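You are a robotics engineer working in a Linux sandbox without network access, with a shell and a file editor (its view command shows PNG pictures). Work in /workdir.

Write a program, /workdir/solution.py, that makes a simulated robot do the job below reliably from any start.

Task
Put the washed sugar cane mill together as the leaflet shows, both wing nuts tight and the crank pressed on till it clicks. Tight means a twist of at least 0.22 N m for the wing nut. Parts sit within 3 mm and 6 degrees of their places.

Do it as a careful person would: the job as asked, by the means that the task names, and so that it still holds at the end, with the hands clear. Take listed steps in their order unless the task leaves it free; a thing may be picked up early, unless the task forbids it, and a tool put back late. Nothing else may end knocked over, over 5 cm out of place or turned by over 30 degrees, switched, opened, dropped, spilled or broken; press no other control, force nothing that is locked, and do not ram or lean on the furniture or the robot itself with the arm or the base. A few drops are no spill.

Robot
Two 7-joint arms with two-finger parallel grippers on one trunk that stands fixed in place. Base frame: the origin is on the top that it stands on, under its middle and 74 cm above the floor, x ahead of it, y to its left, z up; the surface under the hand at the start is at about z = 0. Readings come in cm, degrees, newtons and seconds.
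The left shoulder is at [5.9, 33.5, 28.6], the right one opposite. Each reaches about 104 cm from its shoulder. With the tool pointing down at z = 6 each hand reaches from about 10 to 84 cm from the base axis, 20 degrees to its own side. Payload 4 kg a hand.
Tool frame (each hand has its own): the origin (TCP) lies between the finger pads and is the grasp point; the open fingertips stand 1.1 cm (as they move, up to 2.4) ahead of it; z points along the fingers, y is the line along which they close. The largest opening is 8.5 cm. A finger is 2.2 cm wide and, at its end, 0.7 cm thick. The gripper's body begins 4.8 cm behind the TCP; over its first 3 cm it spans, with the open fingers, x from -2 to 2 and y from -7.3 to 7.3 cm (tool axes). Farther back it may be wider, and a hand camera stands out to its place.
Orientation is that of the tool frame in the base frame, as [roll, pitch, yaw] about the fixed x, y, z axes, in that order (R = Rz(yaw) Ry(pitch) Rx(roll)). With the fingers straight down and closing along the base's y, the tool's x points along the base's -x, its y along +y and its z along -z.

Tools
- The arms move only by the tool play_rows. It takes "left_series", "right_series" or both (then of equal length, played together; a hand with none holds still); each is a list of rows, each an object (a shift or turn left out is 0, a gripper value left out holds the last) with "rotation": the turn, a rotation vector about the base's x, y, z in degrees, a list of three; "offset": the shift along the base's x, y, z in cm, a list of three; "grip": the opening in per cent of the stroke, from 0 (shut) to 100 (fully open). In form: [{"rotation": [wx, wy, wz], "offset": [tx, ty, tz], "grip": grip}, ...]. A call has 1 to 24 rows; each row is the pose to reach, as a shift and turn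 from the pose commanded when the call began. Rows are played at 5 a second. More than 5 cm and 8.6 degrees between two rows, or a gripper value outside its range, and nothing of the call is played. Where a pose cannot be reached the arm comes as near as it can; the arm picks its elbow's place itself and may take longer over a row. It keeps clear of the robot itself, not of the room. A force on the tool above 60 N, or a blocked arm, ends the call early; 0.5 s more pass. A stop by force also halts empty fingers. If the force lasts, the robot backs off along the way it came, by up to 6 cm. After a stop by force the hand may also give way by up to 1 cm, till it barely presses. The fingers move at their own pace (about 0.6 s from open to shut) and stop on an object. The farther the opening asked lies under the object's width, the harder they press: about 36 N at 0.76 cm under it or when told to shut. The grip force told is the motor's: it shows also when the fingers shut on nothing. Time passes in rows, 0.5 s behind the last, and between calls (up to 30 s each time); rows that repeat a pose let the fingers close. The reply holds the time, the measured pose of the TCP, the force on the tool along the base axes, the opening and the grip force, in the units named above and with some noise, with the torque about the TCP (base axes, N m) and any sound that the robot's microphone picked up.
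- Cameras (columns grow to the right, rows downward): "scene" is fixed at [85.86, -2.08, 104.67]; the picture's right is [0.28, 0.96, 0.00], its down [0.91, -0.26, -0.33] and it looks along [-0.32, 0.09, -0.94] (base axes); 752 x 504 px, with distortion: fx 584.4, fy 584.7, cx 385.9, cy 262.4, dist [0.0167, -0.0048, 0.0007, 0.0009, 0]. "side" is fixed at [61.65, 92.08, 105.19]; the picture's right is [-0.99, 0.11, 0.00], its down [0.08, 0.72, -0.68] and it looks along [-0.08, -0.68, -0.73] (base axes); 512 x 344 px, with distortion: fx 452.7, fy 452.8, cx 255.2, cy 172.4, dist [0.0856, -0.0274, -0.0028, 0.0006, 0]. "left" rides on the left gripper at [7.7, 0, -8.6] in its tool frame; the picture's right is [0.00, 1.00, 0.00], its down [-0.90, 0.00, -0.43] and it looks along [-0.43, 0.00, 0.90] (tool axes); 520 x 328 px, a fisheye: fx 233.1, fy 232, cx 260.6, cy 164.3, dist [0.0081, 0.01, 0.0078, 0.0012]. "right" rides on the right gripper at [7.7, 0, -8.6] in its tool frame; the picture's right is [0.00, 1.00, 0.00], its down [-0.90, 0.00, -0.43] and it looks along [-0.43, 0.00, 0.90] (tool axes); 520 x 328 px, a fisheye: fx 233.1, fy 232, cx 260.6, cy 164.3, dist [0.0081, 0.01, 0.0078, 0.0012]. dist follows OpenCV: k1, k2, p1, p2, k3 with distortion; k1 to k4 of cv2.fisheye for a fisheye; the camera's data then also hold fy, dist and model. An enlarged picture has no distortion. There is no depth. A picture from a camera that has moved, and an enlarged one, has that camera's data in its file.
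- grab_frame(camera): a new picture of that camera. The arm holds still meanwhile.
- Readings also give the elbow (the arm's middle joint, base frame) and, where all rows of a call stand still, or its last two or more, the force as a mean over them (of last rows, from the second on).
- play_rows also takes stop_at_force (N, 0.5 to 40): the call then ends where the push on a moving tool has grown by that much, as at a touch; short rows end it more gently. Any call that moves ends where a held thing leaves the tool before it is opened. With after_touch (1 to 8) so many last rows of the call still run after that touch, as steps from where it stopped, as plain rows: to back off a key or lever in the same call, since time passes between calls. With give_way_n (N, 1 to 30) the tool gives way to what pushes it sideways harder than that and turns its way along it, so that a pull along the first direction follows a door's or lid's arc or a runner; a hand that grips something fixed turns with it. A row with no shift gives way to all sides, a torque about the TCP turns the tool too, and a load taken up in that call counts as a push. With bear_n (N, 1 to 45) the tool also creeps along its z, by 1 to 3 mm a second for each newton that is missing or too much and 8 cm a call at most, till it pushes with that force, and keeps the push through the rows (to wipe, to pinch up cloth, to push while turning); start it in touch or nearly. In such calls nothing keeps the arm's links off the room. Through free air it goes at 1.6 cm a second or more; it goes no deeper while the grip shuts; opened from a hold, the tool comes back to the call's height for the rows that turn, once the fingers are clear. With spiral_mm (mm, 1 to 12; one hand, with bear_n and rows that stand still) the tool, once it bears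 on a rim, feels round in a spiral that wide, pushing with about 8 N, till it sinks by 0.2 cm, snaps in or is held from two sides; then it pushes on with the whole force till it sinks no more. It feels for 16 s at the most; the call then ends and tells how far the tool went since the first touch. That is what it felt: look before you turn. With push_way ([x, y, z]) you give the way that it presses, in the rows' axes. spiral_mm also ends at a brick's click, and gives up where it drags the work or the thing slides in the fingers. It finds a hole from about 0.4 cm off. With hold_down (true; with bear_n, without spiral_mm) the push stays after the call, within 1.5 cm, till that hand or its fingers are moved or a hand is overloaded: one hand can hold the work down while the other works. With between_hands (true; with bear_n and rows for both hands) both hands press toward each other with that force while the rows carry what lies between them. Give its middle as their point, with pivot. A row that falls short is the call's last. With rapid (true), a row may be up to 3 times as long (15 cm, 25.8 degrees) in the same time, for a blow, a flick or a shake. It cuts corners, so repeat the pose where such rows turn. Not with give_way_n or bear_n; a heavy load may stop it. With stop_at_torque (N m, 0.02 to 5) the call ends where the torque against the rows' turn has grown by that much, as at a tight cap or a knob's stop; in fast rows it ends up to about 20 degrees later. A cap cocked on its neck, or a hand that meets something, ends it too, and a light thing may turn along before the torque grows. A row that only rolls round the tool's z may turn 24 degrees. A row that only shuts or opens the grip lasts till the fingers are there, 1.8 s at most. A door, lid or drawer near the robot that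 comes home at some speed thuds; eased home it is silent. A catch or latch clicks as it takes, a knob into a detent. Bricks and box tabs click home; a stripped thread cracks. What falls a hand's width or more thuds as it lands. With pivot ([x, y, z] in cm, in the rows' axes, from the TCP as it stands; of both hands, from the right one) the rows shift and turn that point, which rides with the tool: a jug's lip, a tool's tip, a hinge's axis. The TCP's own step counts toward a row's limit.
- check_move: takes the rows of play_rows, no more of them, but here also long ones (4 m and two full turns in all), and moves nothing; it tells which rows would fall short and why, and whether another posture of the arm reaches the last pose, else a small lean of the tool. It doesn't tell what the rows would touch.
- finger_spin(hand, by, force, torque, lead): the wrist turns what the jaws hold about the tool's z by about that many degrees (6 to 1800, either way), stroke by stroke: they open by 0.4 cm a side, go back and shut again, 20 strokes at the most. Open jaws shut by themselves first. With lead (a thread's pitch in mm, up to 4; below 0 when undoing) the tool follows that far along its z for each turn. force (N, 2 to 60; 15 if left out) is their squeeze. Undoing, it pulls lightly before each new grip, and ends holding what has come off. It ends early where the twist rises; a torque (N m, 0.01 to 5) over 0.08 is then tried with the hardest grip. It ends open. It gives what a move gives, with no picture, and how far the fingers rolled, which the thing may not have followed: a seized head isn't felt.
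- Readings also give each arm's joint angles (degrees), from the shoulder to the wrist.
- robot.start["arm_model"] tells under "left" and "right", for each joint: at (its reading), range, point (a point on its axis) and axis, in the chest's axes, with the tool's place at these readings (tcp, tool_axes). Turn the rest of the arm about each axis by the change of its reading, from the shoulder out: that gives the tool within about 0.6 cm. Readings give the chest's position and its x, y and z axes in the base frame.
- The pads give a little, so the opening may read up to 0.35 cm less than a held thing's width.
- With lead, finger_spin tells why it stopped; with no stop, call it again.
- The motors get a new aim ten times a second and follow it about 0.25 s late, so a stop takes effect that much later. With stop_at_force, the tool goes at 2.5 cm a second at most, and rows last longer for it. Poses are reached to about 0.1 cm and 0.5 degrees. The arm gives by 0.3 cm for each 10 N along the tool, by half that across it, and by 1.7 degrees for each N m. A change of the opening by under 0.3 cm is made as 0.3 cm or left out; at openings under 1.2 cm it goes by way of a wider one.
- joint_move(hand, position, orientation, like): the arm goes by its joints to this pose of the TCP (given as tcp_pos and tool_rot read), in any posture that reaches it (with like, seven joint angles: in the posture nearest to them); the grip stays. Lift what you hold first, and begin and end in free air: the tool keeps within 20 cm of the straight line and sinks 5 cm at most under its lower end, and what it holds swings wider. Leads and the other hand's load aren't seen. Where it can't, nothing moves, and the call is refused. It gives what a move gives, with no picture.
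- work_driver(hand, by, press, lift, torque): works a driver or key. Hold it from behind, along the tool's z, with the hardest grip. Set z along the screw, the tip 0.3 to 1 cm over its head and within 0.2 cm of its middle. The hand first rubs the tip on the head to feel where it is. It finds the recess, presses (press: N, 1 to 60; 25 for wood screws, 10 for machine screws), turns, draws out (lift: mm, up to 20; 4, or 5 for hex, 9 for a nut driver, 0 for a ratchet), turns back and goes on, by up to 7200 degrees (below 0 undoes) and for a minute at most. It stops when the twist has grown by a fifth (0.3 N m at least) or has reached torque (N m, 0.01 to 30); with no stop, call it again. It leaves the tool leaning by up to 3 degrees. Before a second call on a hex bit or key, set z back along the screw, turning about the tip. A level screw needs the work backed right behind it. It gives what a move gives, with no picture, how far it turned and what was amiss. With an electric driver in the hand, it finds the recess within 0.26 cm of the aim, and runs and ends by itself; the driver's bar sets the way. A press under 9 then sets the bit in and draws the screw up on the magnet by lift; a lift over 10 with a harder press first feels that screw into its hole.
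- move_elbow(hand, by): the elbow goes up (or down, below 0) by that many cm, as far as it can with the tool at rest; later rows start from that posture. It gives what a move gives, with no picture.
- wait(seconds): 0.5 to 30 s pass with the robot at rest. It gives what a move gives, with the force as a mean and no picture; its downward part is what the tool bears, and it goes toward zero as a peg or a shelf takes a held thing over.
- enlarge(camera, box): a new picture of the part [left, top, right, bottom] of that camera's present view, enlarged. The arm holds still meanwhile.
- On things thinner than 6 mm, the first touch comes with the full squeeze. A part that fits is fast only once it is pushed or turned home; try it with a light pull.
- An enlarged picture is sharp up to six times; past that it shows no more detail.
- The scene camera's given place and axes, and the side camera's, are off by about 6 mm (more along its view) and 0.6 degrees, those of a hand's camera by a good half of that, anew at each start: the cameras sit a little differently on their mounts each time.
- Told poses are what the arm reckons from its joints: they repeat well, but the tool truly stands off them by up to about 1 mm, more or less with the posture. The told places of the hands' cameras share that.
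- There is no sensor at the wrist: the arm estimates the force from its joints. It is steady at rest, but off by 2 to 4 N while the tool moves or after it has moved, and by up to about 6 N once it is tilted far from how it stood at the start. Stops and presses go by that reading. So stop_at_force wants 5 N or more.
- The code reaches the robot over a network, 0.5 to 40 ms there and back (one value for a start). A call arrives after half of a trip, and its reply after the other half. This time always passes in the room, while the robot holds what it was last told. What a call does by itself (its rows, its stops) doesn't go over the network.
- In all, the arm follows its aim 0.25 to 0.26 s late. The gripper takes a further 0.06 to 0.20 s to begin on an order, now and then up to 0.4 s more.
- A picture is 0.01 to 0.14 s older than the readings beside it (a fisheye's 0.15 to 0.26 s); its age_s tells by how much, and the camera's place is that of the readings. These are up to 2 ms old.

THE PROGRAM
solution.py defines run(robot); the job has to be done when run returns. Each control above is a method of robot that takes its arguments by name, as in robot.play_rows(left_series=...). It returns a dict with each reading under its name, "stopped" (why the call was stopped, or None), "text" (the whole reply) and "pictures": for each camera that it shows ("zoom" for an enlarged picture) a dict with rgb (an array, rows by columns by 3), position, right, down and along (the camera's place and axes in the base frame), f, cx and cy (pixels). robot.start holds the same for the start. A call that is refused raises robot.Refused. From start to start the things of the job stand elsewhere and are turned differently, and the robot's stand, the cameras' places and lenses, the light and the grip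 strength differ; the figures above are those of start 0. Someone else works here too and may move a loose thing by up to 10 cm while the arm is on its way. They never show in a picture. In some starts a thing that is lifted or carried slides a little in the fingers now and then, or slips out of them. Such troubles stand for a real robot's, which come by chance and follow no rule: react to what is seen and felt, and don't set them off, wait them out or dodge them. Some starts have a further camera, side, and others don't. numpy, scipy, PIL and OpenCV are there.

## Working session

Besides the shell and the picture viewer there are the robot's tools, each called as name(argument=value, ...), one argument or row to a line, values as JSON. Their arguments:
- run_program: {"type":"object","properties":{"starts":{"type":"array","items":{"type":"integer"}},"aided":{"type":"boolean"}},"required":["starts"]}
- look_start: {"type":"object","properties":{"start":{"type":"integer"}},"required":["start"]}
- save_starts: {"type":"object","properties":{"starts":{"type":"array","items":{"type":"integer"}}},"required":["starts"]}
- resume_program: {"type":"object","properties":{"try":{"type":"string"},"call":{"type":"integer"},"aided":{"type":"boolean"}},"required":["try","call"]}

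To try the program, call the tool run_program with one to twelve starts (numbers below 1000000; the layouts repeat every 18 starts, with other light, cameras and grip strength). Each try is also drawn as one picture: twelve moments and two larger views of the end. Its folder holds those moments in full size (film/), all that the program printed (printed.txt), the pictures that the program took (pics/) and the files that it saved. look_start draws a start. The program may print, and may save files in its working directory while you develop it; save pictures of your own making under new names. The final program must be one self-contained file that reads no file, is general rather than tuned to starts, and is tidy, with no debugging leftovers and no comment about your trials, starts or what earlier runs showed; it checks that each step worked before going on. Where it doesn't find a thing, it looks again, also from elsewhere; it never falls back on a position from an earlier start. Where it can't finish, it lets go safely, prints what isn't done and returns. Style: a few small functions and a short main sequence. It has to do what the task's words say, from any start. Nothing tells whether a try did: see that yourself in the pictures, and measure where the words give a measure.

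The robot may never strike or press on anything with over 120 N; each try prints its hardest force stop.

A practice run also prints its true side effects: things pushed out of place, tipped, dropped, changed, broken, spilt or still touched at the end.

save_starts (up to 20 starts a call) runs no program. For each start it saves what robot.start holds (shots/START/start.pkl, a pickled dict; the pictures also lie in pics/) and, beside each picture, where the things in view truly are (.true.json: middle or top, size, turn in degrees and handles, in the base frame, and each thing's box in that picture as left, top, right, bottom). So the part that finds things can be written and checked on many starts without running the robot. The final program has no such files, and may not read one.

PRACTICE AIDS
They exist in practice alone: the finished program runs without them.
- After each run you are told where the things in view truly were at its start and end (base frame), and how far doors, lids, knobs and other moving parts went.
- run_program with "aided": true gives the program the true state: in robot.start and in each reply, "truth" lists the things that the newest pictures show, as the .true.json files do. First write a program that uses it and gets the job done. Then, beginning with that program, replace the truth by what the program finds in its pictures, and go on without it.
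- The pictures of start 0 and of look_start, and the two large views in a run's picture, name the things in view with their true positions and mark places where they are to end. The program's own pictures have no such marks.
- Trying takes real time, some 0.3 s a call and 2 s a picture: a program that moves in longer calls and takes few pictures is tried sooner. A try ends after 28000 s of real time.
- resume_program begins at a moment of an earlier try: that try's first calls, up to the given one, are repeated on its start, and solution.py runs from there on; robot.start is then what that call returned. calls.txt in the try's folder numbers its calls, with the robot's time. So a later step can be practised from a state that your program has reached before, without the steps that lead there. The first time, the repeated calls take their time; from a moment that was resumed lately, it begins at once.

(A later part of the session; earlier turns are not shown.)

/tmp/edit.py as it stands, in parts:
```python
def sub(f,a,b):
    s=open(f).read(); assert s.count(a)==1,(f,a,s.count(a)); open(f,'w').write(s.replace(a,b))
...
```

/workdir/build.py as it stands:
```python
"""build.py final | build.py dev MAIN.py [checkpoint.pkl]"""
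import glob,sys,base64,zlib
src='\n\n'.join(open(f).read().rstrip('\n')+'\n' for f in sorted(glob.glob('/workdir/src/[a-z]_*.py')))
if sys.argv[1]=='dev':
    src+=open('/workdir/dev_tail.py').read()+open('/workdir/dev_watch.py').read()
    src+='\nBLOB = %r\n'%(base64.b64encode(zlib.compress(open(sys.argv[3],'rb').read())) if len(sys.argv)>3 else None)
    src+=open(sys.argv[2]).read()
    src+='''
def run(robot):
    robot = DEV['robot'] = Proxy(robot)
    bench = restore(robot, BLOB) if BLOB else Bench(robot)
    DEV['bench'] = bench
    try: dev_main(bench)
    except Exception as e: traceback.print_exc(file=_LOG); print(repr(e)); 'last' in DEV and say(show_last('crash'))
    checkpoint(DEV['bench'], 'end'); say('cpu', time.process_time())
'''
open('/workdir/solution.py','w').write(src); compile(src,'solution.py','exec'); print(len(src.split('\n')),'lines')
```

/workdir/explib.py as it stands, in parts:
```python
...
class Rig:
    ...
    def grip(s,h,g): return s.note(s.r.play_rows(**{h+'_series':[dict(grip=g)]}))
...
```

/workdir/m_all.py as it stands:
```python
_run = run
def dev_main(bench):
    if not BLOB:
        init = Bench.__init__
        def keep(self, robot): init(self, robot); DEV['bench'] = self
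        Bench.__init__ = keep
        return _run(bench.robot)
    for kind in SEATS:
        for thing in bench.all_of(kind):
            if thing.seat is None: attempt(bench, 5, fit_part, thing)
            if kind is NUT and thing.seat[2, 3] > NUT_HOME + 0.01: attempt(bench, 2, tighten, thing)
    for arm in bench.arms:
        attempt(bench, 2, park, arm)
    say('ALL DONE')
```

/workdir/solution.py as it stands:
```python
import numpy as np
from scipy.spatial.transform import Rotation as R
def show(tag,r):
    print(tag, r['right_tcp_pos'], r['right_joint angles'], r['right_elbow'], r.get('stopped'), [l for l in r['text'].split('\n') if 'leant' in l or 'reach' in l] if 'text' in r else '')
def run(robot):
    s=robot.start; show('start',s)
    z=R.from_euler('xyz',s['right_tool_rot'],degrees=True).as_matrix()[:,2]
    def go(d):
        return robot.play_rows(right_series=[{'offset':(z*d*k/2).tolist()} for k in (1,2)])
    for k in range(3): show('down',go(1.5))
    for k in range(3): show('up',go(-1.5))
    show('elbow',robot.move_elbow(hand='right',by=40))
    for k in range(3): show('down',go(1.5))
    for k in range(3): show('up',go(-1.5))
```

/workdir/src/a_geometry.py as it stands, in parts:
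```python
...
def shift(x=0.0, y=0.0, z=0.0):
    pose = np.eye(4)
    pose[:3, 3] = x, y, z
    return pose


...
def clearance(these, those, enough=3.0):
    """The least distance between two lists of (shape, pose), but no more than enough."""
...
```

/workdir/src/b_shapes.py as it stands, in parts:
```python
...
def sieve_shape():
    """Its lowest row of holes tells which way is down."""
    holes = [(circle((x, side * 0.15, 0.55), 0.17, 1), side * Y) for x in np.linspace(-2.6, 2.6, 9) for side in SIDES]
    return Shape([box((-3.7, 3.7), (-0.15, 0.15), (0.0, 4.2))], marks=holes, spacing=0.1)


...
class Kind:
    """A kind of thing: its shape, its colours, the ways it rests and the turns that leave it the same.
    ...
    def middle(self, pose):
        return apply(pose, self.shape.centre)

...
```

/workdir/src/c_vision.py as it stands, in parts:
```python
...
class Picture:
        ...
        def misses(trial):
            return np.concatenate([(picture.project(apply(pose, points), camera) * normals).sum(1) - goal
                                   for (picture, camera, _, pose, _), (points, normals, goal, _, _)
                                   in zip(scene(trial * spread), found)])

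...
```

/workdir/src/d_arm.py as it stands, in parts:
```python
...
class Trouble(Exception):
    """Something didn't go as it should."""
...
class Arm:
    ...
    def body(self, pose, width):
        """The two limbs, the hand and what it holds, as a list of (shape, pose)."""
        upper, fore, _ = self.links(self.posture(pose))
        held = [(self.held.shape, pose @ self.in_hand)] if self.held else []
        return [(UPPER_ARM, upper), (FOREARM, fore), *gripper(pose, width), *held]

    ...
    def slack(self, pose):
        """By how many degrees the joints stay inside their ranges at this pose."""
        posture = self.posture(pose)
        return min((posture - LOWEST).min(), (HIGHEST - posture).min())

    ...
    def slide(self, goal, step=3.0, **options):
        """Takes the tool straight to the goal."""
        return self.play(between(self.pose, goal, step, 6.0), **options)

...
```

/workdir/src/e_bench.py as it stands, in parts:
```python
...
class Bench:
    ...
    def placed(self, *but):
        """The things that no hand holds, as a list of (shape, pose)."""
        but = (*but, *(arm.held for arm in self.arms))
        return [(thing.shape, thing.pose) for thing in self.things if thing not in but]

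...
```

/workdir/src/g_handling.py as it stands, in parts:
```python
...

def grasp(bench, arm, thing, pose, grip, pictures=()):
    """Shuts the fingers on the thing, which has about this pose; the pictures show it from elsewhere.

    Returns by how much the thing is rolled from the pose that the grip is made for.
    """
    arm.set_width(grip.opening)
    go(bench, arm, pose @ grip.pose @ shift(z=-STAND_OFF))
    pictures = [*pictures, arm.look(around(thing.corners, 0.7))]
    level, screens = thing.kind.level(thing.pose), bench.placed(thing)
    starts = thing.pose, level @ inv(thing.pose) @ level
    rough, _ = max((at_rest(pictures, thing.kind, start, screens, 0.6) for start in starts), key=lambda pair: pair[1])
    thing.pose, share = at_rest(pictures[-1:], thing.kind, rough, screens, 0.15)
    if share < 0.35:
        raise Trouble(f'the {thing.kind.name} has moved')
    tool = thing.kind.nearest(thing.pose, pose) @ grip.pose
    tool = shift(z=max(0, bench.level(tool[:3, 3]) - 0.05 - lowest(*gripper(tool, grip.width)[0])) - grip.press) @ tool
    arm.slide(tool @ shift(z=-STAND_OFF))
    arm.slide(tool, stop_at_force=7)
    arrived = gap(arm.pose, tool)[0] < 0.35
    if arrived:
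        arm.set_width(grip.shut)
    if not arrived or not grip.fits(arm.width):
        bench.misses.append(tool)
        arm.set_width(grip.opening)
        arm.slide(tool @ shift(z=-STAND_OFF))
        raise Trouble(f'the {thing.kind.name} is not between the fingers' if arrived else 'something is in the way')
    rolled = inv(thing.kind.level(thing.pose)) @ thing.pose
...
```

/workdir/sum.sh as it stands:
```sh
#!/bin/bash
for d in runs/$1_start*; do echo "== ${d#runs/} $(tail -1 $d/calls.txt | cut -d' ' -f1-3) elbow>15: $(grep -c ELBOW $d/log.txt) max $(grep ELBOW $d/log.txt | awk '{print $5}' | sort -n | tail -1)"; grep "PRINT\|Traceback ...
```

```bash
cd /workdir && sed -n 136,240p src/b_shapes.py; grep -h "sighting juice pan 2" runs/05[1-9]_*/log.txt runs/060_*/log.txt | sed 's/, /,/g' | cut -c1-140
```

```text
              link((half + 0.65, tip - 4.3), (half + 2.45, tip - 4.9), 1.35),
              link((half + 2.45, tip - 4.9), knuckle, 1.35),
              link(knuckle, (3.0, -8.6), 1.35)]
    palm = prism([(-2.2, -5.0), (2.2, -5.0), (4.2, -8.3), (3.75, -10), (-3.75, -10), (-4.2, -8.3)], 0, (-2, 2))
    return Shape([*(solid * [1, side, 1] for solid in finger for side in SIDES), palm], spacing=0.4)


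def gripper(pose, width):
    """The fingers and the wrist at this pose and opening, as a list of (shape, pose)."""
    return [(fingers_shape(round(float(np.clip(width, 0, 8.5)), 1)), pose), (WRIST, pose)]


# ---------------------------------------------------------------- the kinds of things

UPRIGHT = 0 * Z
TILTS = [tilt * apply(turn(Z * 360 * k / count), X) for tilt in range(0, 181, 20)
         for count in [max(1, round(18 * np.sin(np.radians(tilt))))] for k in range(count)]


class Kind:
    """A kind of thing: its shape, its colours, the ways it rests and the turns that leave it the same.

    wobble is by how many degrees it may be off a rest; rolls is the axis that it rolls about when it lies;
    stands are the ways to set it down, if these aren't just its rests. Slants are all the ways it may lie
    when it leans on something low.
    """

    def __init__(self, name, shape, colours, rests=(UPRIGHT,), same=(), wobble=0.01, rolls=None, stands=None):
        self.name, self.shape, self.colours, self.wobble, self.rolls = name, shape, colours.split(), wobble, rolls
        self.same = [np.eye(4)] + [turn(rotvec) for rotvec in same]
        self.rests, self.stands, slants = ([grounded(shape, turn(rotvec) @ shift(*-shape.centre)) for rotvec in rotvecs]
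                                           for rotvecs in (rests, stands or rests, TILTS))
        self.slants = [pose for pose in slants if self.middle(pose)[2] < self.middle(self.rests[0])[2] + 1.3]

    def middle(self, pose):
        return apply(pose, self.shape.centre)

    def can_roll(self, pose):
        return self.rolls is not None and abs(pose[2, :3] @ self.rolls) < 0.3

    def level(self, pose):
        """The pose of a lying round thing without its roll."""
        if not self.can_roll(pose):
            return pose
        across, up = (pose[2, :3] @ np.roll(self.rolls, k) for k in (1, 2))
        return pose @ turn(self.rolls * -np.degrees(np.arctan(across / up)))

    def variants(self, pose):
        """The poses in which the thing is as good as at this one."""
        return [self.level(pose) @ same for same in self.same]

    def nearest(self, pose, like):
        """The variant of a pose that is turned most like another pose."""
        return min(self.variants(pose), key=lambda variant: gap(variant, like)[1])

    def gap(self, a, b):
        """Distance and angle between two poses of this kind."""
        return gap(self.nearest(a, self.level(b)), self.level(b))


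ROLLS = [X * 12, X * -12, X * 25, X * -25]
FRAME = Kind('frame', frame_shape(), 'blue')
LEAFLET = Kind('leaflet', leaflet_shape(), 'light')
WIDE_BOARD = Kind('wide board', board_shape(13, 12, 1.8, itertools.product((2.9, 8.1), (-8.1, -6.9))), 'dark',
                  same=[Z * 180])
LONG_BOARD = Kind('long board', board_shape(11.5, 15, 1.6, itertools.product((-3.9, 2.1), (2.0, 5.4, 9.4, 12.9)),
                                            [(7.6, -3.8), (7.6, -10.8)]), 'dark', same=[Z * 180])
PAN = Kind('juice pan', pan_shape(), 'light', wobble=2)
SIEVE = Kind('sieve', sieve_shape(), 'light', [UPRIGHT, X * 90], [Z * 180], stands=[X * 90])
SIEVE.slants = [pose for pose in SIEVE.slants if pose[2, 2] > -0.4]
LOWER = Kind('lower roller', roller_shape(1.95, [(-6.3, 0.75), (6.3, 0.75)]), 'light', same=[Z * 180, *ROLLS], rolls=X)
DRIVE = Kind('drive roller', drive_shape(), 'light', same=ROLLS, rolls=X)
BLOCK = Kind('bearing block', block_shape(), 'warm', [UPRIGHT, Y * 90, X * 90, rotvec_of(turn(Y * 32) @ turn(X * 90))],
             np.eye(3) * 180, 0.3, stands=[UPRIGHT, Y * 90, X * 90])
PLATE = Kind('top plate', plate_shape(), 'blue', [UPRIGHT, X * 36, X * 90, X * 180], [Z * 180], 2, stands=[UPRIGHT])
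NUT = Kind('wing nut', nut_shape(), 'light', [UPRIGHT, X * 90, X * 121, X * 180, Y * 49], [Z * 180], 1,
           rolls=Z, stands=[UPRIGHT, X * 90])
CRANK = Kind('crank', crank_shape(), 'blue warm', [X * 90, X * -90, Y * -80.3], wobble=1)
BOARDS = (LONG_BOARD, WIDE_BOARD)
PARTS = (PLATE, CRANK, BLOCK, BLOCK, PAN, DRIVE, LOWER, NUT, NUT, SIEVE)
[106 605s] sighting juice pan 2 (2.24,0.57) err [-0.14,-0.31,-0.78] yaw -47.6/-47.0 tilt 4.4/5 (call 106)
[84 571s] sighting juice pan 2 (2.62,0.7) err [0.06,-0.05,-0.28] yaw 145.5/146.0 tilt 3.8/7 (call 84)
[115 649s] sighting juice pan 2 (2.8,0.78) err [-0.02,0.0,-0.07] yaw -59.3/-59.0 tilt 4.9/7 (call 115)
[90 343s] sighting juice pan 2 (2.58,0.84) err [-0.01,-0.07,0.13] yaw -47.4/-47.0 tilt 175.6/5 (call 90)
[100 403s] sighting juice pan 2 (2.42,0.77) err [-0.0,-0.09,0.11] yaw -47.3/-47.0 tilt 175.8/5 (call 100)
[85 344s] sighting juice pan 2 (2.71,0.84) err [0.07,-0.06,-0.01] yaw 145.5/146.0 tilt 177.4/7 (call 85)
[110 420s] sighting juice pan 2 (2.67,0.85) err [0.07,-0.08,0.02] yaw 145.6/146.0 tilt 177.3/7 (call 110)
[111 444s] sighting juice pan 2 (2.45,0.7) err [-0.01,0.02,0.39] yaw -59.0/-59.0 tilt 174.0/7 (call 111)
[121 507s] sighting juice pan 2 (2.46,0.67) err [-0.07,-0.06,-0.18] yaw -58.6/-59.0 tilt 4.5/7 (call 121)
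```

```bash
cd /workdir && cat src/h_steps.py src/i_main.py
```

```text
# ---------------------------------------------------------------- fitting the parts

# The places of the parts in the frame's axes, in the leaflet's order; a nut's is where its thread begins.
SEATS = {PAN: [shift(0, PAN_Y, 1.4)], SIEVE: [shift(0, PAN_Y - 3.5, 1.8)], LOWER: [shift(0, AXIS_Y, 6.35)],
         BLOCK: [shift(side * POST_X, AXIS_Y, 8.45) for side in SIDES], DRIVE: [shift(0, AXIS_Y, 10.55)],
         PLATE: [shift(0, AXIS_Y, 13.0)], NUT: [shift(*stud, 14.4) for stud in STUDS],
         CRANK: [shift(7.17, AXIS_Y, 10.55)]}
# The turns at its seat among which a part may be put in.
TURNS = {NUT: [Z * angle for angle in range(0, 180, 10)], CRANK: [X * angle for angle in (90, 105, -45, -30, -60)]}
# The heights over its seat at which a part is lined up anew; it is lowered to the last one.
HEIGHTS = {PAN: (12.5, 1.3, 0), SIEVE: (2.6, 0), LOWER: (8.0, 0), BLOCK: (6.6, 4.2), DRIVE: (3.8, 0), PLATE: (2.7, 0),
           NUT: (1.3, 0), CRANK: (0,)}
NUT_HOME = 13.8
TIGHT = 0.4


def see_frame(bench, arm, picture):
    """Corrects the frame's pose from a picture of the hand's camera."""
    frame = bench.frame
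    screens = bench.placed(frame) + arm.body(arm.pose, arm.width)[4:]
    pose, share = refine([picture], frame.shape, flat(frame.pose), [0.2, 0.2, 0.05, 0.1, 0.1, 0.4], screens, 0.8)
    if share > 0.3:
        bench.set_frame(pose)
    elif len(picture.edges(frame.shape, frame.pose, screens)[0]) > 100:
        bench.frame_moved = True
        raise Trouble('the frame is not where it was')


def come_over(bench, arm, place):
    """Carries the held part over a place in the frame's axes, high enough to clear the mill."""
    tool = bring(arm, bench.frame.pose @ place)
    rise = OVER_MILL - min(lowest(*piece) for piece in arm.body(tool, arm.width))
    while rise > 1 and arm.slack(shift(z=rise) @ tool) < 3:
        rise -= 1
    go(bench, arm, shift(z=max(rise, 1)) @ tool)


def line_up(bench, arm, place):
    """Brings the held part to a place in the frame's axes, by sight of both."""
    thing = arm.held
    for _ in range(3):
        thing.pose = arm.pose @ arm.in_hand
        corners = np.vstack([thing.corners, apply(bench.frame.pose @ shift(z=-2) @ place, thing.shape.corners)])
        picture = arm.look(around(corners, 0.5 + 3 / thing.shape.radius))
        see_frame(bench, arm, picture)
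        see_held(bench, arm, picture)
        goal = bring(arm, bench.frame.pose @ place)
        miss = gap(arm.pose, goal)
        if arm.slack(goal) < 0 or clearance(gripper(goal, arm.width), bench.placed(), 0.1) < 0:
            raise Trouble(f'the {thing.kind.name} has slid too far in the fingers')
        arm.slide(goal, 1.5)
        if within(miss, 0.15, 1.0):
            return


def ease_in(arm, goal, way, short):
    """Moves the held part along way to the tool's goal. If it stops too far short twice, it feels for the opening."""
    for feel in (False, False, True):
        if feel:
            arm.play([arm.pose] * 3, bear_n=6, spiral_mm=4, push_way=way.tolist())
        else:
            arm.slide(goal, 0.5, stop_at_force=7)
        if (goal - arm.pose)[:3, 3] @ way < short:
            return
        arm.slide(shift(*way * -0.2) @ arm.pose)
    raise Trouble(f'the {arm.held.kind.name} does not go in')


def seen_in(bench, thing, seats, picture):
    """The seat among these in which the picture shows the part, or None."""
    places = [bench.frame.pose @ seat for seat in seats]
    fits = [refine([picture], thing.shape, place, [0.3, 0.3, 0.8, 3, 3, 3], bench.placed(thing), 1.5)
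            for place in places]
    (pose, share), seat, place = max(zip(fits, seats, places), key=lambda option: option[0][1])
    return seat if share > 0.45 and np.linalg.norm(thing.kind.middle(pose) - thing.kind.middle(place)) < 0.5 else None


def lower_in(bench, arm, seat):
    """Lowers the held part into its seat and lets go. Tells whether it is then seen to sit there; a sieve needs
    a look from aside for that."""
    thing, heights = arm.held, HEIGHTS[arm.held.kind]
    come_over(bench, arm, shift(z=heights[0]) @ seat)
    for here, there in zip(heights, heights[1:]):
        line_up(bench, arm, shift(z=here) @ seat)
        goal = bring(arm, bench.frame.pose @ shift(z=there - 0.1) @ seat)
        ease_in(arm, goal, -Z, 0.3 if thing.kind is NUT else 0.5)
        if thing.kind is NUT and gap(arm.pose, goal)[0] > 0.35:
            raise Trouble('the wing nut has missed its stud')
    let_go(bench, arm)
    thing.pose = bench.frame.pose @ seat
    if thing.kind is not SIEVE:
        thing.seat = seen_in(bench, thing, [seat], arm.look(around(thing.corners, 1.0)))
    return thing.seat is not None


def hold_mill(bench, arm):
    """Steadies the mill by its top plate, as far from the other arm as it can."""
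    plate = bench.all_of(PLATE)[0]
    options = [(pose, grip) for pose in PLATE.variants(plate.pose) for x in (0, 1, 2)
               for grip in grips((x, 0, 0.4), Y, -Z, 5.6, 0.8, (0, 12, 24, 34, 44))]
    costs = [awkwardness(bench, arm, plate, pose, grip)
             - 40 * bench.room(arm, pose @ grip.pose, grip.opening, 3, *bench.things) for pose, grip in options]
    (pose, grip), cost = options[np.argmin(costs)], min(costs)
    tool = pose @ grip.pose
    if cost == np.inf:
        raise Trouble('no hand can hold the mill')
    arm.set_width(grip.opening)
    travel(bench, arm, tool @ shift(z=-STAND_OFF))
    arm.slide(tool, stop_at_force=7)
    arm.set_width(0)
    arm.hold(plate, grip, inv(grip.pose))
    if not grip.fits(arm.width):
        raise Trouble('the top plate is not between the fingers')


def bear(arm, way, force):
    """Pushes along way with that force. Returns how far the tool went."""
    start = arm.pose
    arm.play([start] * 10, bear_n=force, push_way=way.tolist())
    return (arm.pose - start)[:3, 3] @ way


def press_on(bench, arm, seat):
    """Presses the held crank onto the shaft till it clicks, while the other hand holds the mill."""
    come_over(bench, arm, shift(x=3.4) @ seat)
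    line_up(bench, arm, shift(x=3.4) @ seat)
    hold_mill(bench, bench.other(arm))
    line_up(bench, arm, shift(x=2.7) @ seat)
    inward, arm.heard = -bench.frame.pose[:3, 0], ''
    ease_in(arm, bring(arm, bench.frame.pose @ shift(x=0.25) @ seat), inward, 0.8)
    for force in (30, 42):
        if 'snap' not in arm.heard:
            bear(arm, inward, force)
    bear(arm, inward, 1)
    if 'snap' not in arm.heard and bear(arm, -inward, 10) > 1.5:
        raise Trouble('the crank does not click on')
    arm.held.seat = SEATS[CRANK][0]
    for hand in (arm, bench.other(arm)):
        let_go(bench, hand)


def twist(arm):
    """The torque with which the held thing resists a turn about the tool's z."""
    return -arm.reading('wrist_torque') @ arm.pose[:3, 2]


def is_tight(arm):
    """Turns the nut on by small steps till it resists, then opens the fingers to feel what twist they have borne."""
    start, width = twist(arm), arm.width
    for _ in range(6):
        arm.play([arm.pose @ turn(Z * 3)] * 3)
        if twist(arm) - start > TIGHT + 0.18 or arm.width > width + 0.15:
            break
    loaded = twist(arm)
    arm.play([arm.pose] * 4, 2.0)
    return loaded - twist(arm) > TIGHT


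def tighten(bench, nut):
    """Turns a nut down its stud, half a turn to a grip, till it is tight."""
    grip = GRIPS[NUT][0]
    cost, arm, pose = min(((awkwardness(bench, arm, nut, shift(z=0.6) @ pose, grip), arm, pose)
                           for arm in bench.arms for pose in NUT.variants(nut.pose)), key=lambda option: option[0])
    if cost == np.inf:
        raise Trouble('no hand can turn the wing nut')
    grasp(bench, arm, nut, pose, grip)
    place = nut.seat[:3, 3].copy()
    for _ in range(30):
        angles = np.linspace(0, min(180, 90 - arm.posture(arm.pose)[5]), 24)[1:]
        stopped = angles[0] > 0 and arm.play([arm.pose @ turn(Z * angle) for angle in angles], stop_at_torque=0.4)
        tight = stopped and is_tight(arm)
        place[2] = NUT_HOME if tight else max(place[2] - 0.04, NUT_HOME + 0.1)
        nut.seat = axes(place, (inv(bench.frame.pose) @ arm.pose @ arm.in_hand)[:3, 1], Z)
        if tight:
            let_go(bench, arm)
            seats = [nut.seat @ turn(rotvec) for rotvec in TURNS[NUT]]
            if seen_in(bench, nut, seats, arm.look(around(nut.corners, 1.0))) is None:
                raise Trouble('the wing nut is stuck before it is down')
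            return
        if arm.posture(arm.pose)[5] > 45:
            arm.set_width(4.6)
            arm.play([arm.pose @ turn(Z * -12 * k) for k in range(1, 16)], rapid=True)
            arm.raise_elbow()
            arm.slide(bring(arm, bench.frame.pose @ nut.seat @ turn(Z * 180)))
        arm.set_width(0)
    raise Trouble('the wing nut does not get tight')


def free_seats(bench, kind):
    """The places in the frame's axes that a part of this kind may still take, with all the turns allowed there."""
    taken = [other.seat for other in bench.all_of(kind) if other.seat is not None]
    return [seat @ turn(rotvec) for seat in SEATS[kind] for rotvec in TURNS.get(kind, [UPRIGHT])
            if all(gap(seat, other)[0] > 2 for other in taken)]


def in_slot(offset):
    """Whether a sieve seen so far off its seat stands between the pan's ribs. It mirrors the pan, so its distance
    and its lean show only roughly."""
    miss, askew = np.abs(SIEVE.middle(offset) - SIEVE.shape.centre), tilt_of(np.abs(offset[:3, 0]), X)
    return (miss < (1.1, 0.45, 1.1)).all() and askew < 6 and tilt_of(offset[:3, 2], Z) < 15


def find_on_mill(bench, thing):
    """Looks for a part in its nearest free seat, or askew over it. Returns close pictures of it, or None."""
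    kind, frame, seats = thing.kind, bench.frame.pose, free_seats(bench, thing.kind)
    place = frame @ min(seats, key=lambda seat: gap(frame @ seat, thing.pose)[0])
    seats = [seat for seat in seats if gap(frame @ seat, place)[0] < 1]
    middle, corners, blind = kind.middle(place), around(apply(place, thing.shape.corners), 2), edge_on(kind, place)
    pictures = [view(bench, middle, 24, [], blind).look(corners)]
    thing.seat = None if blind else seen_in(bench, thing, seats, pictures[0])
    if thing.seat is None:
        pictures.append(view(bench, middle, 24, pictures, blind).look(corners))
        starts = [shift(z=rise) @ place @ moved(thing.shape, np.eye(4), np.r_[0, 0, 0, tilt])
                  for rise in (-0.5, 1, 2.5, 4.5) for tilt in (UPRIGHT, X * 25, X * -25, Y * 20, Y * -20)]
        fits = [leaning(pictures, kind, start, bench.placed(thing), 1.0) for start in starts]
        pose, share = max(fits, key=lambda result: result[1])
        likely = [seen for seen, confirmed in fits if confirmed > max(share - 0.15, 0.4)]
        if kind is SIEVE and any(in_slot(inv(place) @ seen) for seen in likely):
            thing.seat = seats[0]
        elif share < 0.5:
            thing.pose = grounded(thing.shape, thing.pose)
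            return None
        thing.pose = pose
    bench.set_frame(frame)
    return pictures


def fit_part(bench, thing):
    """Carries a part to a free seat, by way of the table where it needs another grip."""
    kind, above = thing.kind, shift(z=HEIGHTS[thing.kind][-1])
    fitters = [arm for arm in bench.arms if kind is not CRANK or arm.outward * bench.frame.pose[1, 0] >= 0]
    for _ in range(8):
        if thing.seat is None:
            fallen = thing.pose is NOWHERE or bench.over_mill(thing.middle)
            pictures = fallen and find_on_mill(bench, thing) or locate(bench, thing)
        if thing.seat is not None:
            return
        goals = [bench.frame.pose @ above @ seat for seat in free_seats(bench, kind)]
        arm, carry, final = plan(bench, thing, goals, fitters)
        if carry.grip in WING_TIPS:
            stand_up(bench, arm, thing, carry, pictures)
            continue
        end = take(bench, arm, thing, carry, pictures)
        if carry.onward:
            arm, end = hand_over(bench, arm, end, carry.onward), carry.onward.end
        seat = inv(bench.frame.pose @ above) @ end
        if carry.end is NOWHERE or kind is not SIEVE and lowest(thing.shape, arm.taken_from) > ON_TABLE:
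            put_aside(bench, arm, elsewhere=True)
        elif not final:
            set_down(bench, arm, end)
        elif kind is CRANK:
            return press_on(bench, arm, seat)
        elif lower_in(bench, arm, seat):
            return
    raise Trouble(f'the {kind.name} does not come to sit in its place')
# ---------------------------------------------------------------- the job

def set_in_order(bench):
    """Lets go of the mill, puts loose parts that the hands hold aside, and finds the frame if it has moved."""
    loose = [arm for arm in bench.arms if arm.held and arm.held.seat is None]
    for arm in loose:
        arm.call('wait', seconds=0.5)
        if bench.other(arm).held:
            arm.slide(shift(*3 * bench.frame.pose[:3, 0]) @ arm.pose, 0.5)
        lift(bench, arm)
    for arm in bench.arms:
        if arm not in loose:
            let_go(bench, arm)
    for arm in loose:
        put_aside(bench, arm)
    if bench.frame_moved:
        find_frame(bench)


def attempt(bench, tries, step, *arguments):
    """Does a step, setting things in order and trying again when it goes wrong. A vain search counts fourfold."""
    while tries > 0:
        try:
            set_in_order(bench)
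            return step(bench, *arguments)
        except Exception as trouble:
            print(f'{step.__name__}: {trouble}')
            tries -= 4 if isinstance(trouble, Missing) else 1
    raise Trouble(f'{step.__name__} keeps failing')


def withdraw(bench, arm):
    """Takes the hand clear. What it can't put aside, it lowers till it touches and leaves there."""
    try:
        attempt(bench, 2, park, arm)
    except Trouble:
        with contextlib.suppress(Trouble, bench.robot.Refused):
            if arm.held:
                arm.slide(shift(z=-arm.pose[2, 3]) @ arm.pose, 0.5, stop_at_force=6)
                let_go(bench, arm)
            arm.slide(raised(arm.pose, 30), stop_at_force=10)


def run(robot):
    bench = Bench(robot)
    to_do = [(step, kind, k) for kind, seats in SEATS.items() for k in range(len(seats))
             for step in ((fit_part, tighten) if kind is NUT else (fit_part,))]
    try:
        for doubtful in attempt(bench, 3, survey):
            attempt(bench, 5, locate, doubtful)
        while to_do:
            step, kind, k = to_do[0]
            attempt(bench, 15, step, bench.all_of(kind)[k])
            to_do.pop(0)
        print('The mill is put together: both wing nuts are tight and the crank has clicked on.')
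    except Trouble as trouble:
        left = ', '.join(f'{step.__name__} ({kind.name})' for step, kind, _ in to_do)
        print(f'Stopped, as {trouble}. Not done: {left}')
    for arm in bench.arms:
        withdraw(bench, arm)
```

```bash
cd /workdir && cat > /tmp/e1.py <<'E'
exec(open('/tmp/edit.py').read())
sub('b_shapes', """    when it leans on something low.
    \"\"\"

    def __init__(self, name, shape, colours, rests=(UPRIGHT,), same=(), wobble=0.01, rolls=None, stands=None):
""", """    when it leans on something low, upside down only if it flips.
    \"\"\"

    def __init__(self, name, shape, colours, rests=(UPRIGHT,), same=(), wobble=0.01, rolls=None, stands=None,
                 flips=True):
""")
sub('b_shapes', """        self.slants = [pose for pose in slants if self.middle(pose)[2] < self.middle(self.rests[0])[2] + 1.3]
""", """        self.slants = [pose for pose in slants if self.middle(pose)[2] < self.middle(self.rests[0])[2] + 1.3
                       and (flips or pose[2, 2] > -0.4)]
""")
sub('b_shapes', """'light', wobble=2)
SIEVE = Kind('sieve', sieve_shape(), 'light', [UPRIGHT, X * 90], [Z * 180], stands=[X * 90])
SIEVE.slants = [pose for pose in SIEVE.slants if pose[2, 2] > -0.4]
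""", """'light', wobble=2, flips=False)
SIEVE = Kind('sieve', sieve_shape(), 'light', [UPRIGHT, X * 90], [Z * 180], stands=[X * 90], flips=False)
""")
sub('g_handling', """def grasp(bench, arm, thing, pose, grip, pictures=()):
""", """def overreaches(bench, arm, tool):
    \"\"\"Whether the arm would pass its limits, or lean on something, on its last stretch to this pose of the tool.\"\"\"
    return any(arm.slack(pose) < -4 or clearance(arm.body(pose, 0)[:2], bench.placed(), 0.0) < -0.3
               for pose in (tool @ shift(z=-STAND_OFF), tool))


def grasp(bench, arm, thing, pose, grip, pictures=()):
""")
sub('g_handling', """    arm.slide(tool @ shift(z=-STAND_OFF))
    arm.slide(tool, stop_at_force=7)
    arrived""", """    if overreaches(bench, arm, tool):
        bench.misses.append(pose @ grip.pose)
        raise Trouble(f'the {thing.kind.name} is out of reach this way')
    arm.slide(tool @ shift(z=-STAND_OFF))
    arm.slide(tool, stop_at_force=7)
    arrived""")
E
cat /tmp/edit.py; python3 /tmp/e1.py; diff -r old/src_061 src
```

```text
def sub(f,a,b):
    s=open(f).read(); assert s.count(a)==1,(f,a,s.count(a)); open(f,'w').write(s.replace(a,b))
def between_(f,a,b,new):
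    s=open(f).read(); i=s.index(a); j=s.index(b,i); open(f,'w').write(s[:i]+new+s[j:])Traceback (most recent call last):
  File "/tmp/e1.py", line 2, in <module>
    sub('b_shapes', """    when it leans on something low.
    ~~~^^^^^^^^^^^^^^^^^^^^^^^^^^^^^^^^^^^^^^^^^^^^^^^^^^^
        \"\"\"
        ^^^^^^
    ...<6 lines>...
                     flips=True):
                     ^^^^^^^^^^^^
    """)
    ^^^^
  File "<string>", line 2, in sub
FileNotFoundError: [Errno 2] No such file or directory: 'b_shapes'
```

```bash
cd /workdir && sed -i "s#sub('b_shapes'#sub('src/b_shapes.py'#; s#sub('g_handling'#sub('src/g_handling.py'#" /tmp/e1.py && python3 /tmp/e1.py && diff -r old/src_061 src; python3 build.py dev m_all.py
```

```text
diff -r old/src_061/b_shapes.py src/b_shapes.py
160c160
<     when it leans on something low.
---
>     when it leans on something low, upside down only if it flips.
163c163,164
<     def __init__(self, name, shape, colours, rests=(UPRIGHT,), same=(), wobble=0.01, rolls=None, stands=None):
---
>     def __init__(self, name, shape, colours, rests=(UPRIGHT,), same=(), wobble=0.01, rolls=None, stands=None,
>                  flips=True):
168c169,170
<         self.slants = [pose for pose in slants if self.middle(pose)[2] < self.middle(self.rests[0])[2] + 1.3]
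---
>         self.slants = [pose for pose in slants if self.middle(pose)[2] < self.middle(self.rests[0])[2] + 1.3
>                        and (flips or pose[2, 2] > -0.4)]
203,205c205,206
< PAN = Kind('juice pan', pan_shape(), 'light', wobble=2)
< SIEVE = Kind('sieve', sieve_shape(), 'light', [UPRIGHT, X * 90], [Z * 180], stands=[X * 90])
< SIEVE.slants = [pose for pose in SIEVE.slants if pose[2, 2] > -0.4]
---
> PAN = Kind('juice pan', pan_shape(), 'light', wobble=2, flips=False)
> SIEVE = Kind('sieve', sieve_shape(), 'light', [UPRIGHT, X * 90], [Z * 180], stands=[X * 90], flips=False)
diff -r old/src_061/g_handling.py src/g_handling.py
52a53,58
> def overreaches(bench, arm, tool):
>     """Whether the arm would pass its limits, or lean on something, on its last stretch to this pose of the tool."""
>     return any(arm.slack(pose) < -4 or clearance(arm.body(pose, 0)[:2], bench.placed(), 0.0) < -0.3
>                for pose in (tool @ shift(z=-STAND_OFF), tool))
> 
> 
68a75,77
>     if overreaches(bench, arm, tool):
>         bench.misses.append(pose @ grip.pose)
>         raise Trouble(f'the {thing.kind.name} is out of reach this way')
2186 lines
```

run_program(
  starts=[161,158,164,71],
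  aided=true,
)

```text
start 161: the program ran to its end; ended at 1399 s after 839 calls; force stops 0; side effects: none; picture: runs/062_start161/film.png
truly, at the start (base frame, cm): blue mill frame middle [49.1, -1.3, 7.6], turned 126.0 degrees; juice pan middle [77.4, -31.1, 1.8], turned 146.0 degrees; sieve plate middle [67.2, -13.4, 2.9], turned 135.0 degrees; grooved lower roller middle [26.0, 15.6, 2.8], turned -127.0 degrees; fluted drive roller middle [20.5, 10.4, 2.8], turned -126.0 degrees; brass bearing block middle [68.7, -27.4, 2.4], turned -155.0 degrees; brass bearing block middle [52.0, -13.2, 0.9], turned 175.0 degrees; blue top plate middle [55.2, -25.7, 1.6], turned -103.0 degrees; wing nut middle [24.9, 25.4, 1.6], turned 86.0 degrees; wing nut middle [30.5, 31.5, 1.6], turned 7.0 degrees; mill crank middle [35.4, 23.1, 2.1], turned -126.0 degrees; cane mill leaflet middle [27.6, -27.9, 13.3], turned 143.0 degrees; wide dark parts board middle [65.8, -22.6, 0.9], turned 135.0 degrees; long dark parts board middle [27.3, 19.0, 0.8], turned 144.0 degrees
truly, at the end (base frame, cm): blue mill frame middle [49.1, -1.3, 7.6], turned 126.0 degrees; juice pan middle [49.3, -1.2, 2.5], turned 126.0 degrees; sieve plate middle [52.2, 0.8, 3.9], turned 126.0 degrees; grooved lower roller middle [46.1, -3.6, 6.4], turned -144.0 degrees; fluted drive roller middle [45.3, -2.4, 10.6], turned 36.0 degrees; brass bearing block middle [43.0, 0.7, 8.5], turned -54.0 degrees; brass bearing block middle [49.1, -7.7, 8.5], turned -54.0 degrees; blue top plate middle [46.1, -3.4, 12.6], turned -54.0 degrees; wing nut middle [47.6, -8.8, 14.9], turned 166.0 degrees; wing nut middle [44.5, 1.8, 14.9], turned 176.0 degrees; mill crank middle [39.5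, 6.1, 6.8], turned 36.0 degrees

start 158: the program ran to its end; ended at 1150 s after 714 calls; force stops 0; side effects: none; picture: runs/062_start158/film.png
truly, at the start (base frame, cm): blue mill frame middle [45.5, 0.8, 7.6], turned 112.0 degrees; juice pan middle [41.7, -40.6, 1.8], turned -47.0 degrees; sieve plate middle [53.5, -22.0, 2.9], turned 86.0 degrees; grooved lower roller middle [45.2, 29.9, 2.8], turned -180.0 degrees; fluted drive roller middle [37.6, 31.0, 2.8], turned -179.0 degrees; brass bearing block middle [55.3, -34.0, 2.4], turned -171.0 degrees; brass bearing block middle [50.9, -17.1, 2.4], turned -155.0 degrees; blue top plate middle [35.0, -25.8, 1.6], turned -3.0 degrees; wing nut middle [52.2, 38.8, 1.9], turned 93.0 degrees; wing nut middle [53.8, 43.5, 0.8], turned 27.0 degrees; mill crank middle [56.9, 27.4, 2.1], turned -177.0 degrees; long dark parts board middle [48.6, 31.1, 0.8], turned 93.0 degrees; cane mill leaflet middle [16.5, 5.6, 13.3], turned 88.0 degrees; wide dark parts board middle [45.6, -26.9, 0.9], turned 86.0 degrees
truly, at the end (base frame, cm): blue mill frame middle [45.5, 0.8, 7.6], turned 112.0 degrees; juice pan middle [45.7, 0.7, 2.5], turned 112.0 degrees; sieve plate middle [49.0, 2.1, 3.9], turned 112.0 degrees; grooved lower roller middle [42.1, -0.8, 6.4], turned -158.0 degrees; fluted drive roller middle [41.6, 0.6, 10.6], turned 22.0 degrees; brass bearing block middle [40.1, 4.2, 8.5], turned -68.0 degrees; brass bearing block middle [44.0, -5.5, 8.5], turned -68.0 degrees; blue top plate middle [42.1, -0.6, 12.6], turned 112.0 degrees; wing nut middle [42.2, -6.2, 14.9], turned -96.0 degrees; wing nut middle [41.8, 4.9, 14.9], turned -73.0 degrees; mill crank middle [38.0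, 10.3, 6.8], turned 22.0 degrees

start 164: the program ran to its end; ended at 1470 s after 860 calls; force stops 0; side effects: none; picture: runs/062_start164/film.png
truly, at the start (base frame, cm): blue mill frame middle [46.6, -2.5, 7.6], turned 128.0 degrees; juice pan middle [73.1, -34.9, 1.8], turned -59.0 degrees; sieve plate middle [67.2, -13.4, 2.9], turned 135.0 degrees; grooved lower roller middle [24.7, 17.3, 2.8], turned -135.0 degrees; fluted drive roller middle [18.5, 12.9, 2.8], turned -134.0 degrees; brass bearing block middle [71.3, -21.6, 2.4], turned 9.0 degrees; brass bearing block middle [56.8, -9.1, 1.6], turned -159.0 degrees; blue top plate middle [59.2, -28.5, 2.0], turned 91.0 degrees; wing nut middle [25.7, 29.9, 1.6], turned -60.0 degrees; wing nut middle [23.7, 37.7, 0.8], turned 111.0 degrees; mill crank middle [35.1, 23.3, 2.1], turned -134.0 degrees; cane mill leaflet middle [23.2, -23.1, 13.3], turned 129.0 degrees; long dark parts board middle [26.4, 20.5, 0.8], turned 136.0 degrees
truly, at the end (base frame, cm): blue mill frame middle [46.6, -2.5, 7.6], turned 128.0 degrees; juice pan middle [46.8, -2.4, 2.5], turned 129.0 degrees; sieve plate middle [49.5, -0.1, 3.9], turned 128.0 degrees; grooved lower roller middle [43.7, -4.9, 6.4], turned 38.0 degrees; fluted drive roller middle [42.9, -3.8, 10.6], turned 38.0 degrees; brass bearing block middle [40.5, -0.8, 8.5], turned -52.0 degrees; brass bearing block middle [46.9, -8.9, 8.5], turned 128.0 degrees; blue top plate middle [43.7, -4.9, 12.6], turned -52.0 degrees; wing nut middle [41.9, 0.4, 14.9], turned -87.0 degrees; wing nut middle [45.4, -10.1, 14.9], turned -96.0 degrees; mill crank middle [36.8, 4.5, 6.8], turned 38.0 degrees

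start 71: the program ran to its end; ended at 1293 s after 775 calls; force stops 0; side effects: none; picture: runs/062_start71/film.png
truly, at the start (base frame, cm): blue mill frame middle [49.1, -1.3, 7.6], turned 126.0 degrees; juice pan middle [77.4, -31.1, 1.8], turned 146.0 degrees; sieve plate middle [67.2, -13.4, 2.9], turned 135.0 degrees; grooved lower roller middle [26.0, 15.6, 2.8], turned -127.0 degrees; fluted drive roller middle [20.4, 10.4, 2.8], turned -126.0 degrees; brass bearing block middle [68.7, -27.4, 2.4], turned -155.0 degrees; brass bearing block middle [52.0, -13.2, 0.9], turned 175.0 degrees; blue top plate middle [55.2, -25.7, 1.6], turned -103.0 degrees; wing nut middle [24.9, 25.4, 1.6], turned 86.0 degrees; wing nut middle [30.5, 31.5, 1.6], turned 7.0 degrees; mill crank middle [35.4, 23.1, 2.1], turned -126.0 degrees; long dark parts board middle [27.3, 19.0, 0.8], turned 144.0 degrees; cane mill leaflet middle [27.7, -27.8, 13.3], turned 143.0 degrees
truly, at the end (base frame, cm): blue mill frame middle [49.1, -1.3, 7.6], turned 126.0 degrees; juice pan middle [49.3, -1.2, 2.5], turned 126.0 degrees; sieve plate middle [52.1, 0.9, 3.9], turned -54.0 degrees; grooved lower roller middle [46.1, -3.6, 6.4], turned -144.0 degrees; fluted drive roller middle [45.3, -2.5, 10.6], turned 36.0 degrees; brass bearing block middle [43.0, 0.7, 8.5], turned -54.0 degrees; brass bearing block middle [49.1, -7.7, 8.5], turned -54.0 degrees; blue top plate middle [46.0, -3.5, 12.6], turned -54.0 degrees; wing nut middle [44.5, 1.8, 14.9], turned 101.0 degrees; wing nut middle [47.6, -8.8, 14.9], turned -32.0 degrees; mill crank middle [39.5, 6.1, 6.8], turned 35.0 degrees
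```

```bash
cd /workdir && ./sum.sh 062 170 14; grep -h "sighting juice pan" runs/062_*/log.txt | sed 's/, /,/g' | cut -c1-130
```

```text
== 062_start158 714 1150.2 s elbow>15: 1 max 15.8
[170] on mill sieve True True err [-0.04,0.13,-0.01] yaw 111.6/112.0 tilt 0.0/0 (call 170)
[708] The mill is put together: both wing nuts are tight and the crank has clicked on.
== 062_start161 839 1398.6 s elbow>15: 1 max 17.8
[85] fit_part: the juice pan is out of reach this way
[147] fit_part: the sieve has left the fingers
[159] on mill sieve False False err [0.48,2.91,1.2] yaw -117.2/-144.0 tilt 0.1/69 (call 159)
[190] handed over at [68.0,-10.0,22.0] 0.27 [2.6,0.3,-0.2]
[214] on mill sieve True True err [-0.01,0.04,-0.03] yaw 125.7/126.0 tilt 0.0/0 (call 214)
[833] The mill is put together: both wing nuts are tight and the crank has clicked on.
== 062_start164 860 1469.8 s elbow>15: 1 max 15.9
[183] on mill sieve True True err [0.03,-0.1,0.01] yaw 128.2/128.0 tilt 0.0/0 (call 183)
[380] fit_part: the wing nut has left the fingers
[397] fit_part: something is in the way
[417] fit_part: something is in the way
[435] fit_part: the wing nut is not between the fingers
[854] The mill is put together: both wing nuts are tight and the crank has clicked on.
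== 062_start71 775 1293.3 s elbow>15: 2 max 16.5
[160] on mill sieve True True err [0.01,0.02,-0.02] yaw 126.2/-54.0 tilt 0.0/0 (call 160)
[769] The mill is put together: both wing nuts are tight and the crank has clicked on.
[81 103s] sighting juice pan 1 (2.55,0.78) err [-0.03,-0.28,-0.69] yaw -47.0/-47.0 tilt 5.3/5 (call 81)
[86 138s] sighting juice pan 1 (2.19,0.56) err [0.03,-0.02,-0.37] yaw -47.5/-47.0 tilt 3.4/5 (call 86)
[91 151s] sighting juice pan 2 (2.25,0.71) err [0.05,0.03,-0.05] yaw -47.3/-47.0 tilt 4.8/5 (call 91)
[73 89s] sighting juice pan 1 (2.28,0.72) err [-0.12,-0.08,-0.73] yaw 145.4/146.0 tilt 4.2/7 (call 73)
[78 132s] sighting juice pan 1 (2.56,0.67) err [0.06,-0.11,-0.46] yaw 145.5/146.0 tilt 2.1/7 (call 78)
[91 143s] sighting juice pan 1 (2.61,0.71) err [0.13,-0.03,-0.49] yaw 145.3/146.0 tilt 1.0/7 (call 91)
[77 103s] sighting juice pan 1 (2.34,0.67) err [0.08,0.41,-0.74] yaw -58.9/-59.0 tilt 5.0/7 (call 77)
[96 160s] sighting juice pan 1 (2.43,0.63) err [0.3,0.1,-0.51] yaw -59.2/-59.0 tilt 1.6/7 (call 96)
[102 173s] sighting juice pan 2 (2.6,0.67) err [-0.04,-0.01,-0.14] yaw -59.4/-59.0 tilt 4.8/7 (call 102)
[73 93s] sighting juice pan 1 (2.54,0.76) err [0.11,-0.11,-0.69] yaw 145.3/146.0 tilt 3.4/7 (call 73)
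[78 133s] sighting juice pan 1 (2.58,0.67) err [0.01,0.04,-0.3] yaw 145.9/146.0 tilt 3.2/7 (call 78)
```

```bash
cd /workdir && python3 build.py final && grep -n '.\{121,\}' src/*.py; python3 -c "import solution" && cp solution.py old/solution_063.py && rm -rf old/src_061 old/solution_061.py && cp -r src old/src_063 && head -30 solution.py && grep -n "open(\|pickle\|truth\|DEV\|say(" solution.py
```

```text
1969 lines
"""Puts the sugar cane mill together in the leaflet's order.

Each thing is known by its shape, which is fitted to the edges in the cameras' pictures. A part is
taken with a grip that suits its seat, by way of the table or the other hand if need be, lined up by
sight, eased in by touch and checked. A step that goes wrong is begun again from a new look.
"""
import collections
import contextlib
import functools
import itertools

import cv2
import numpy as np
from scipy.sparse.csgraph import dijkstra
from scipy.spatial import ConvexHull
from scipy.spatial.transform import Rotation

# ---------------------------------------------------------------- poses (4 x 4, cm, degrees)

X, Y, Z = np.eye(3)


def unit(v):
    v = np.asarray(v, float)
    return v / np.linalg.norm(v, axis=-1, keepdims=True)


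def shift(x=0.0, y=0.0, z=0.0):
    pose = np.eye(4)
    pose[:3, 3] = x, y, z
```

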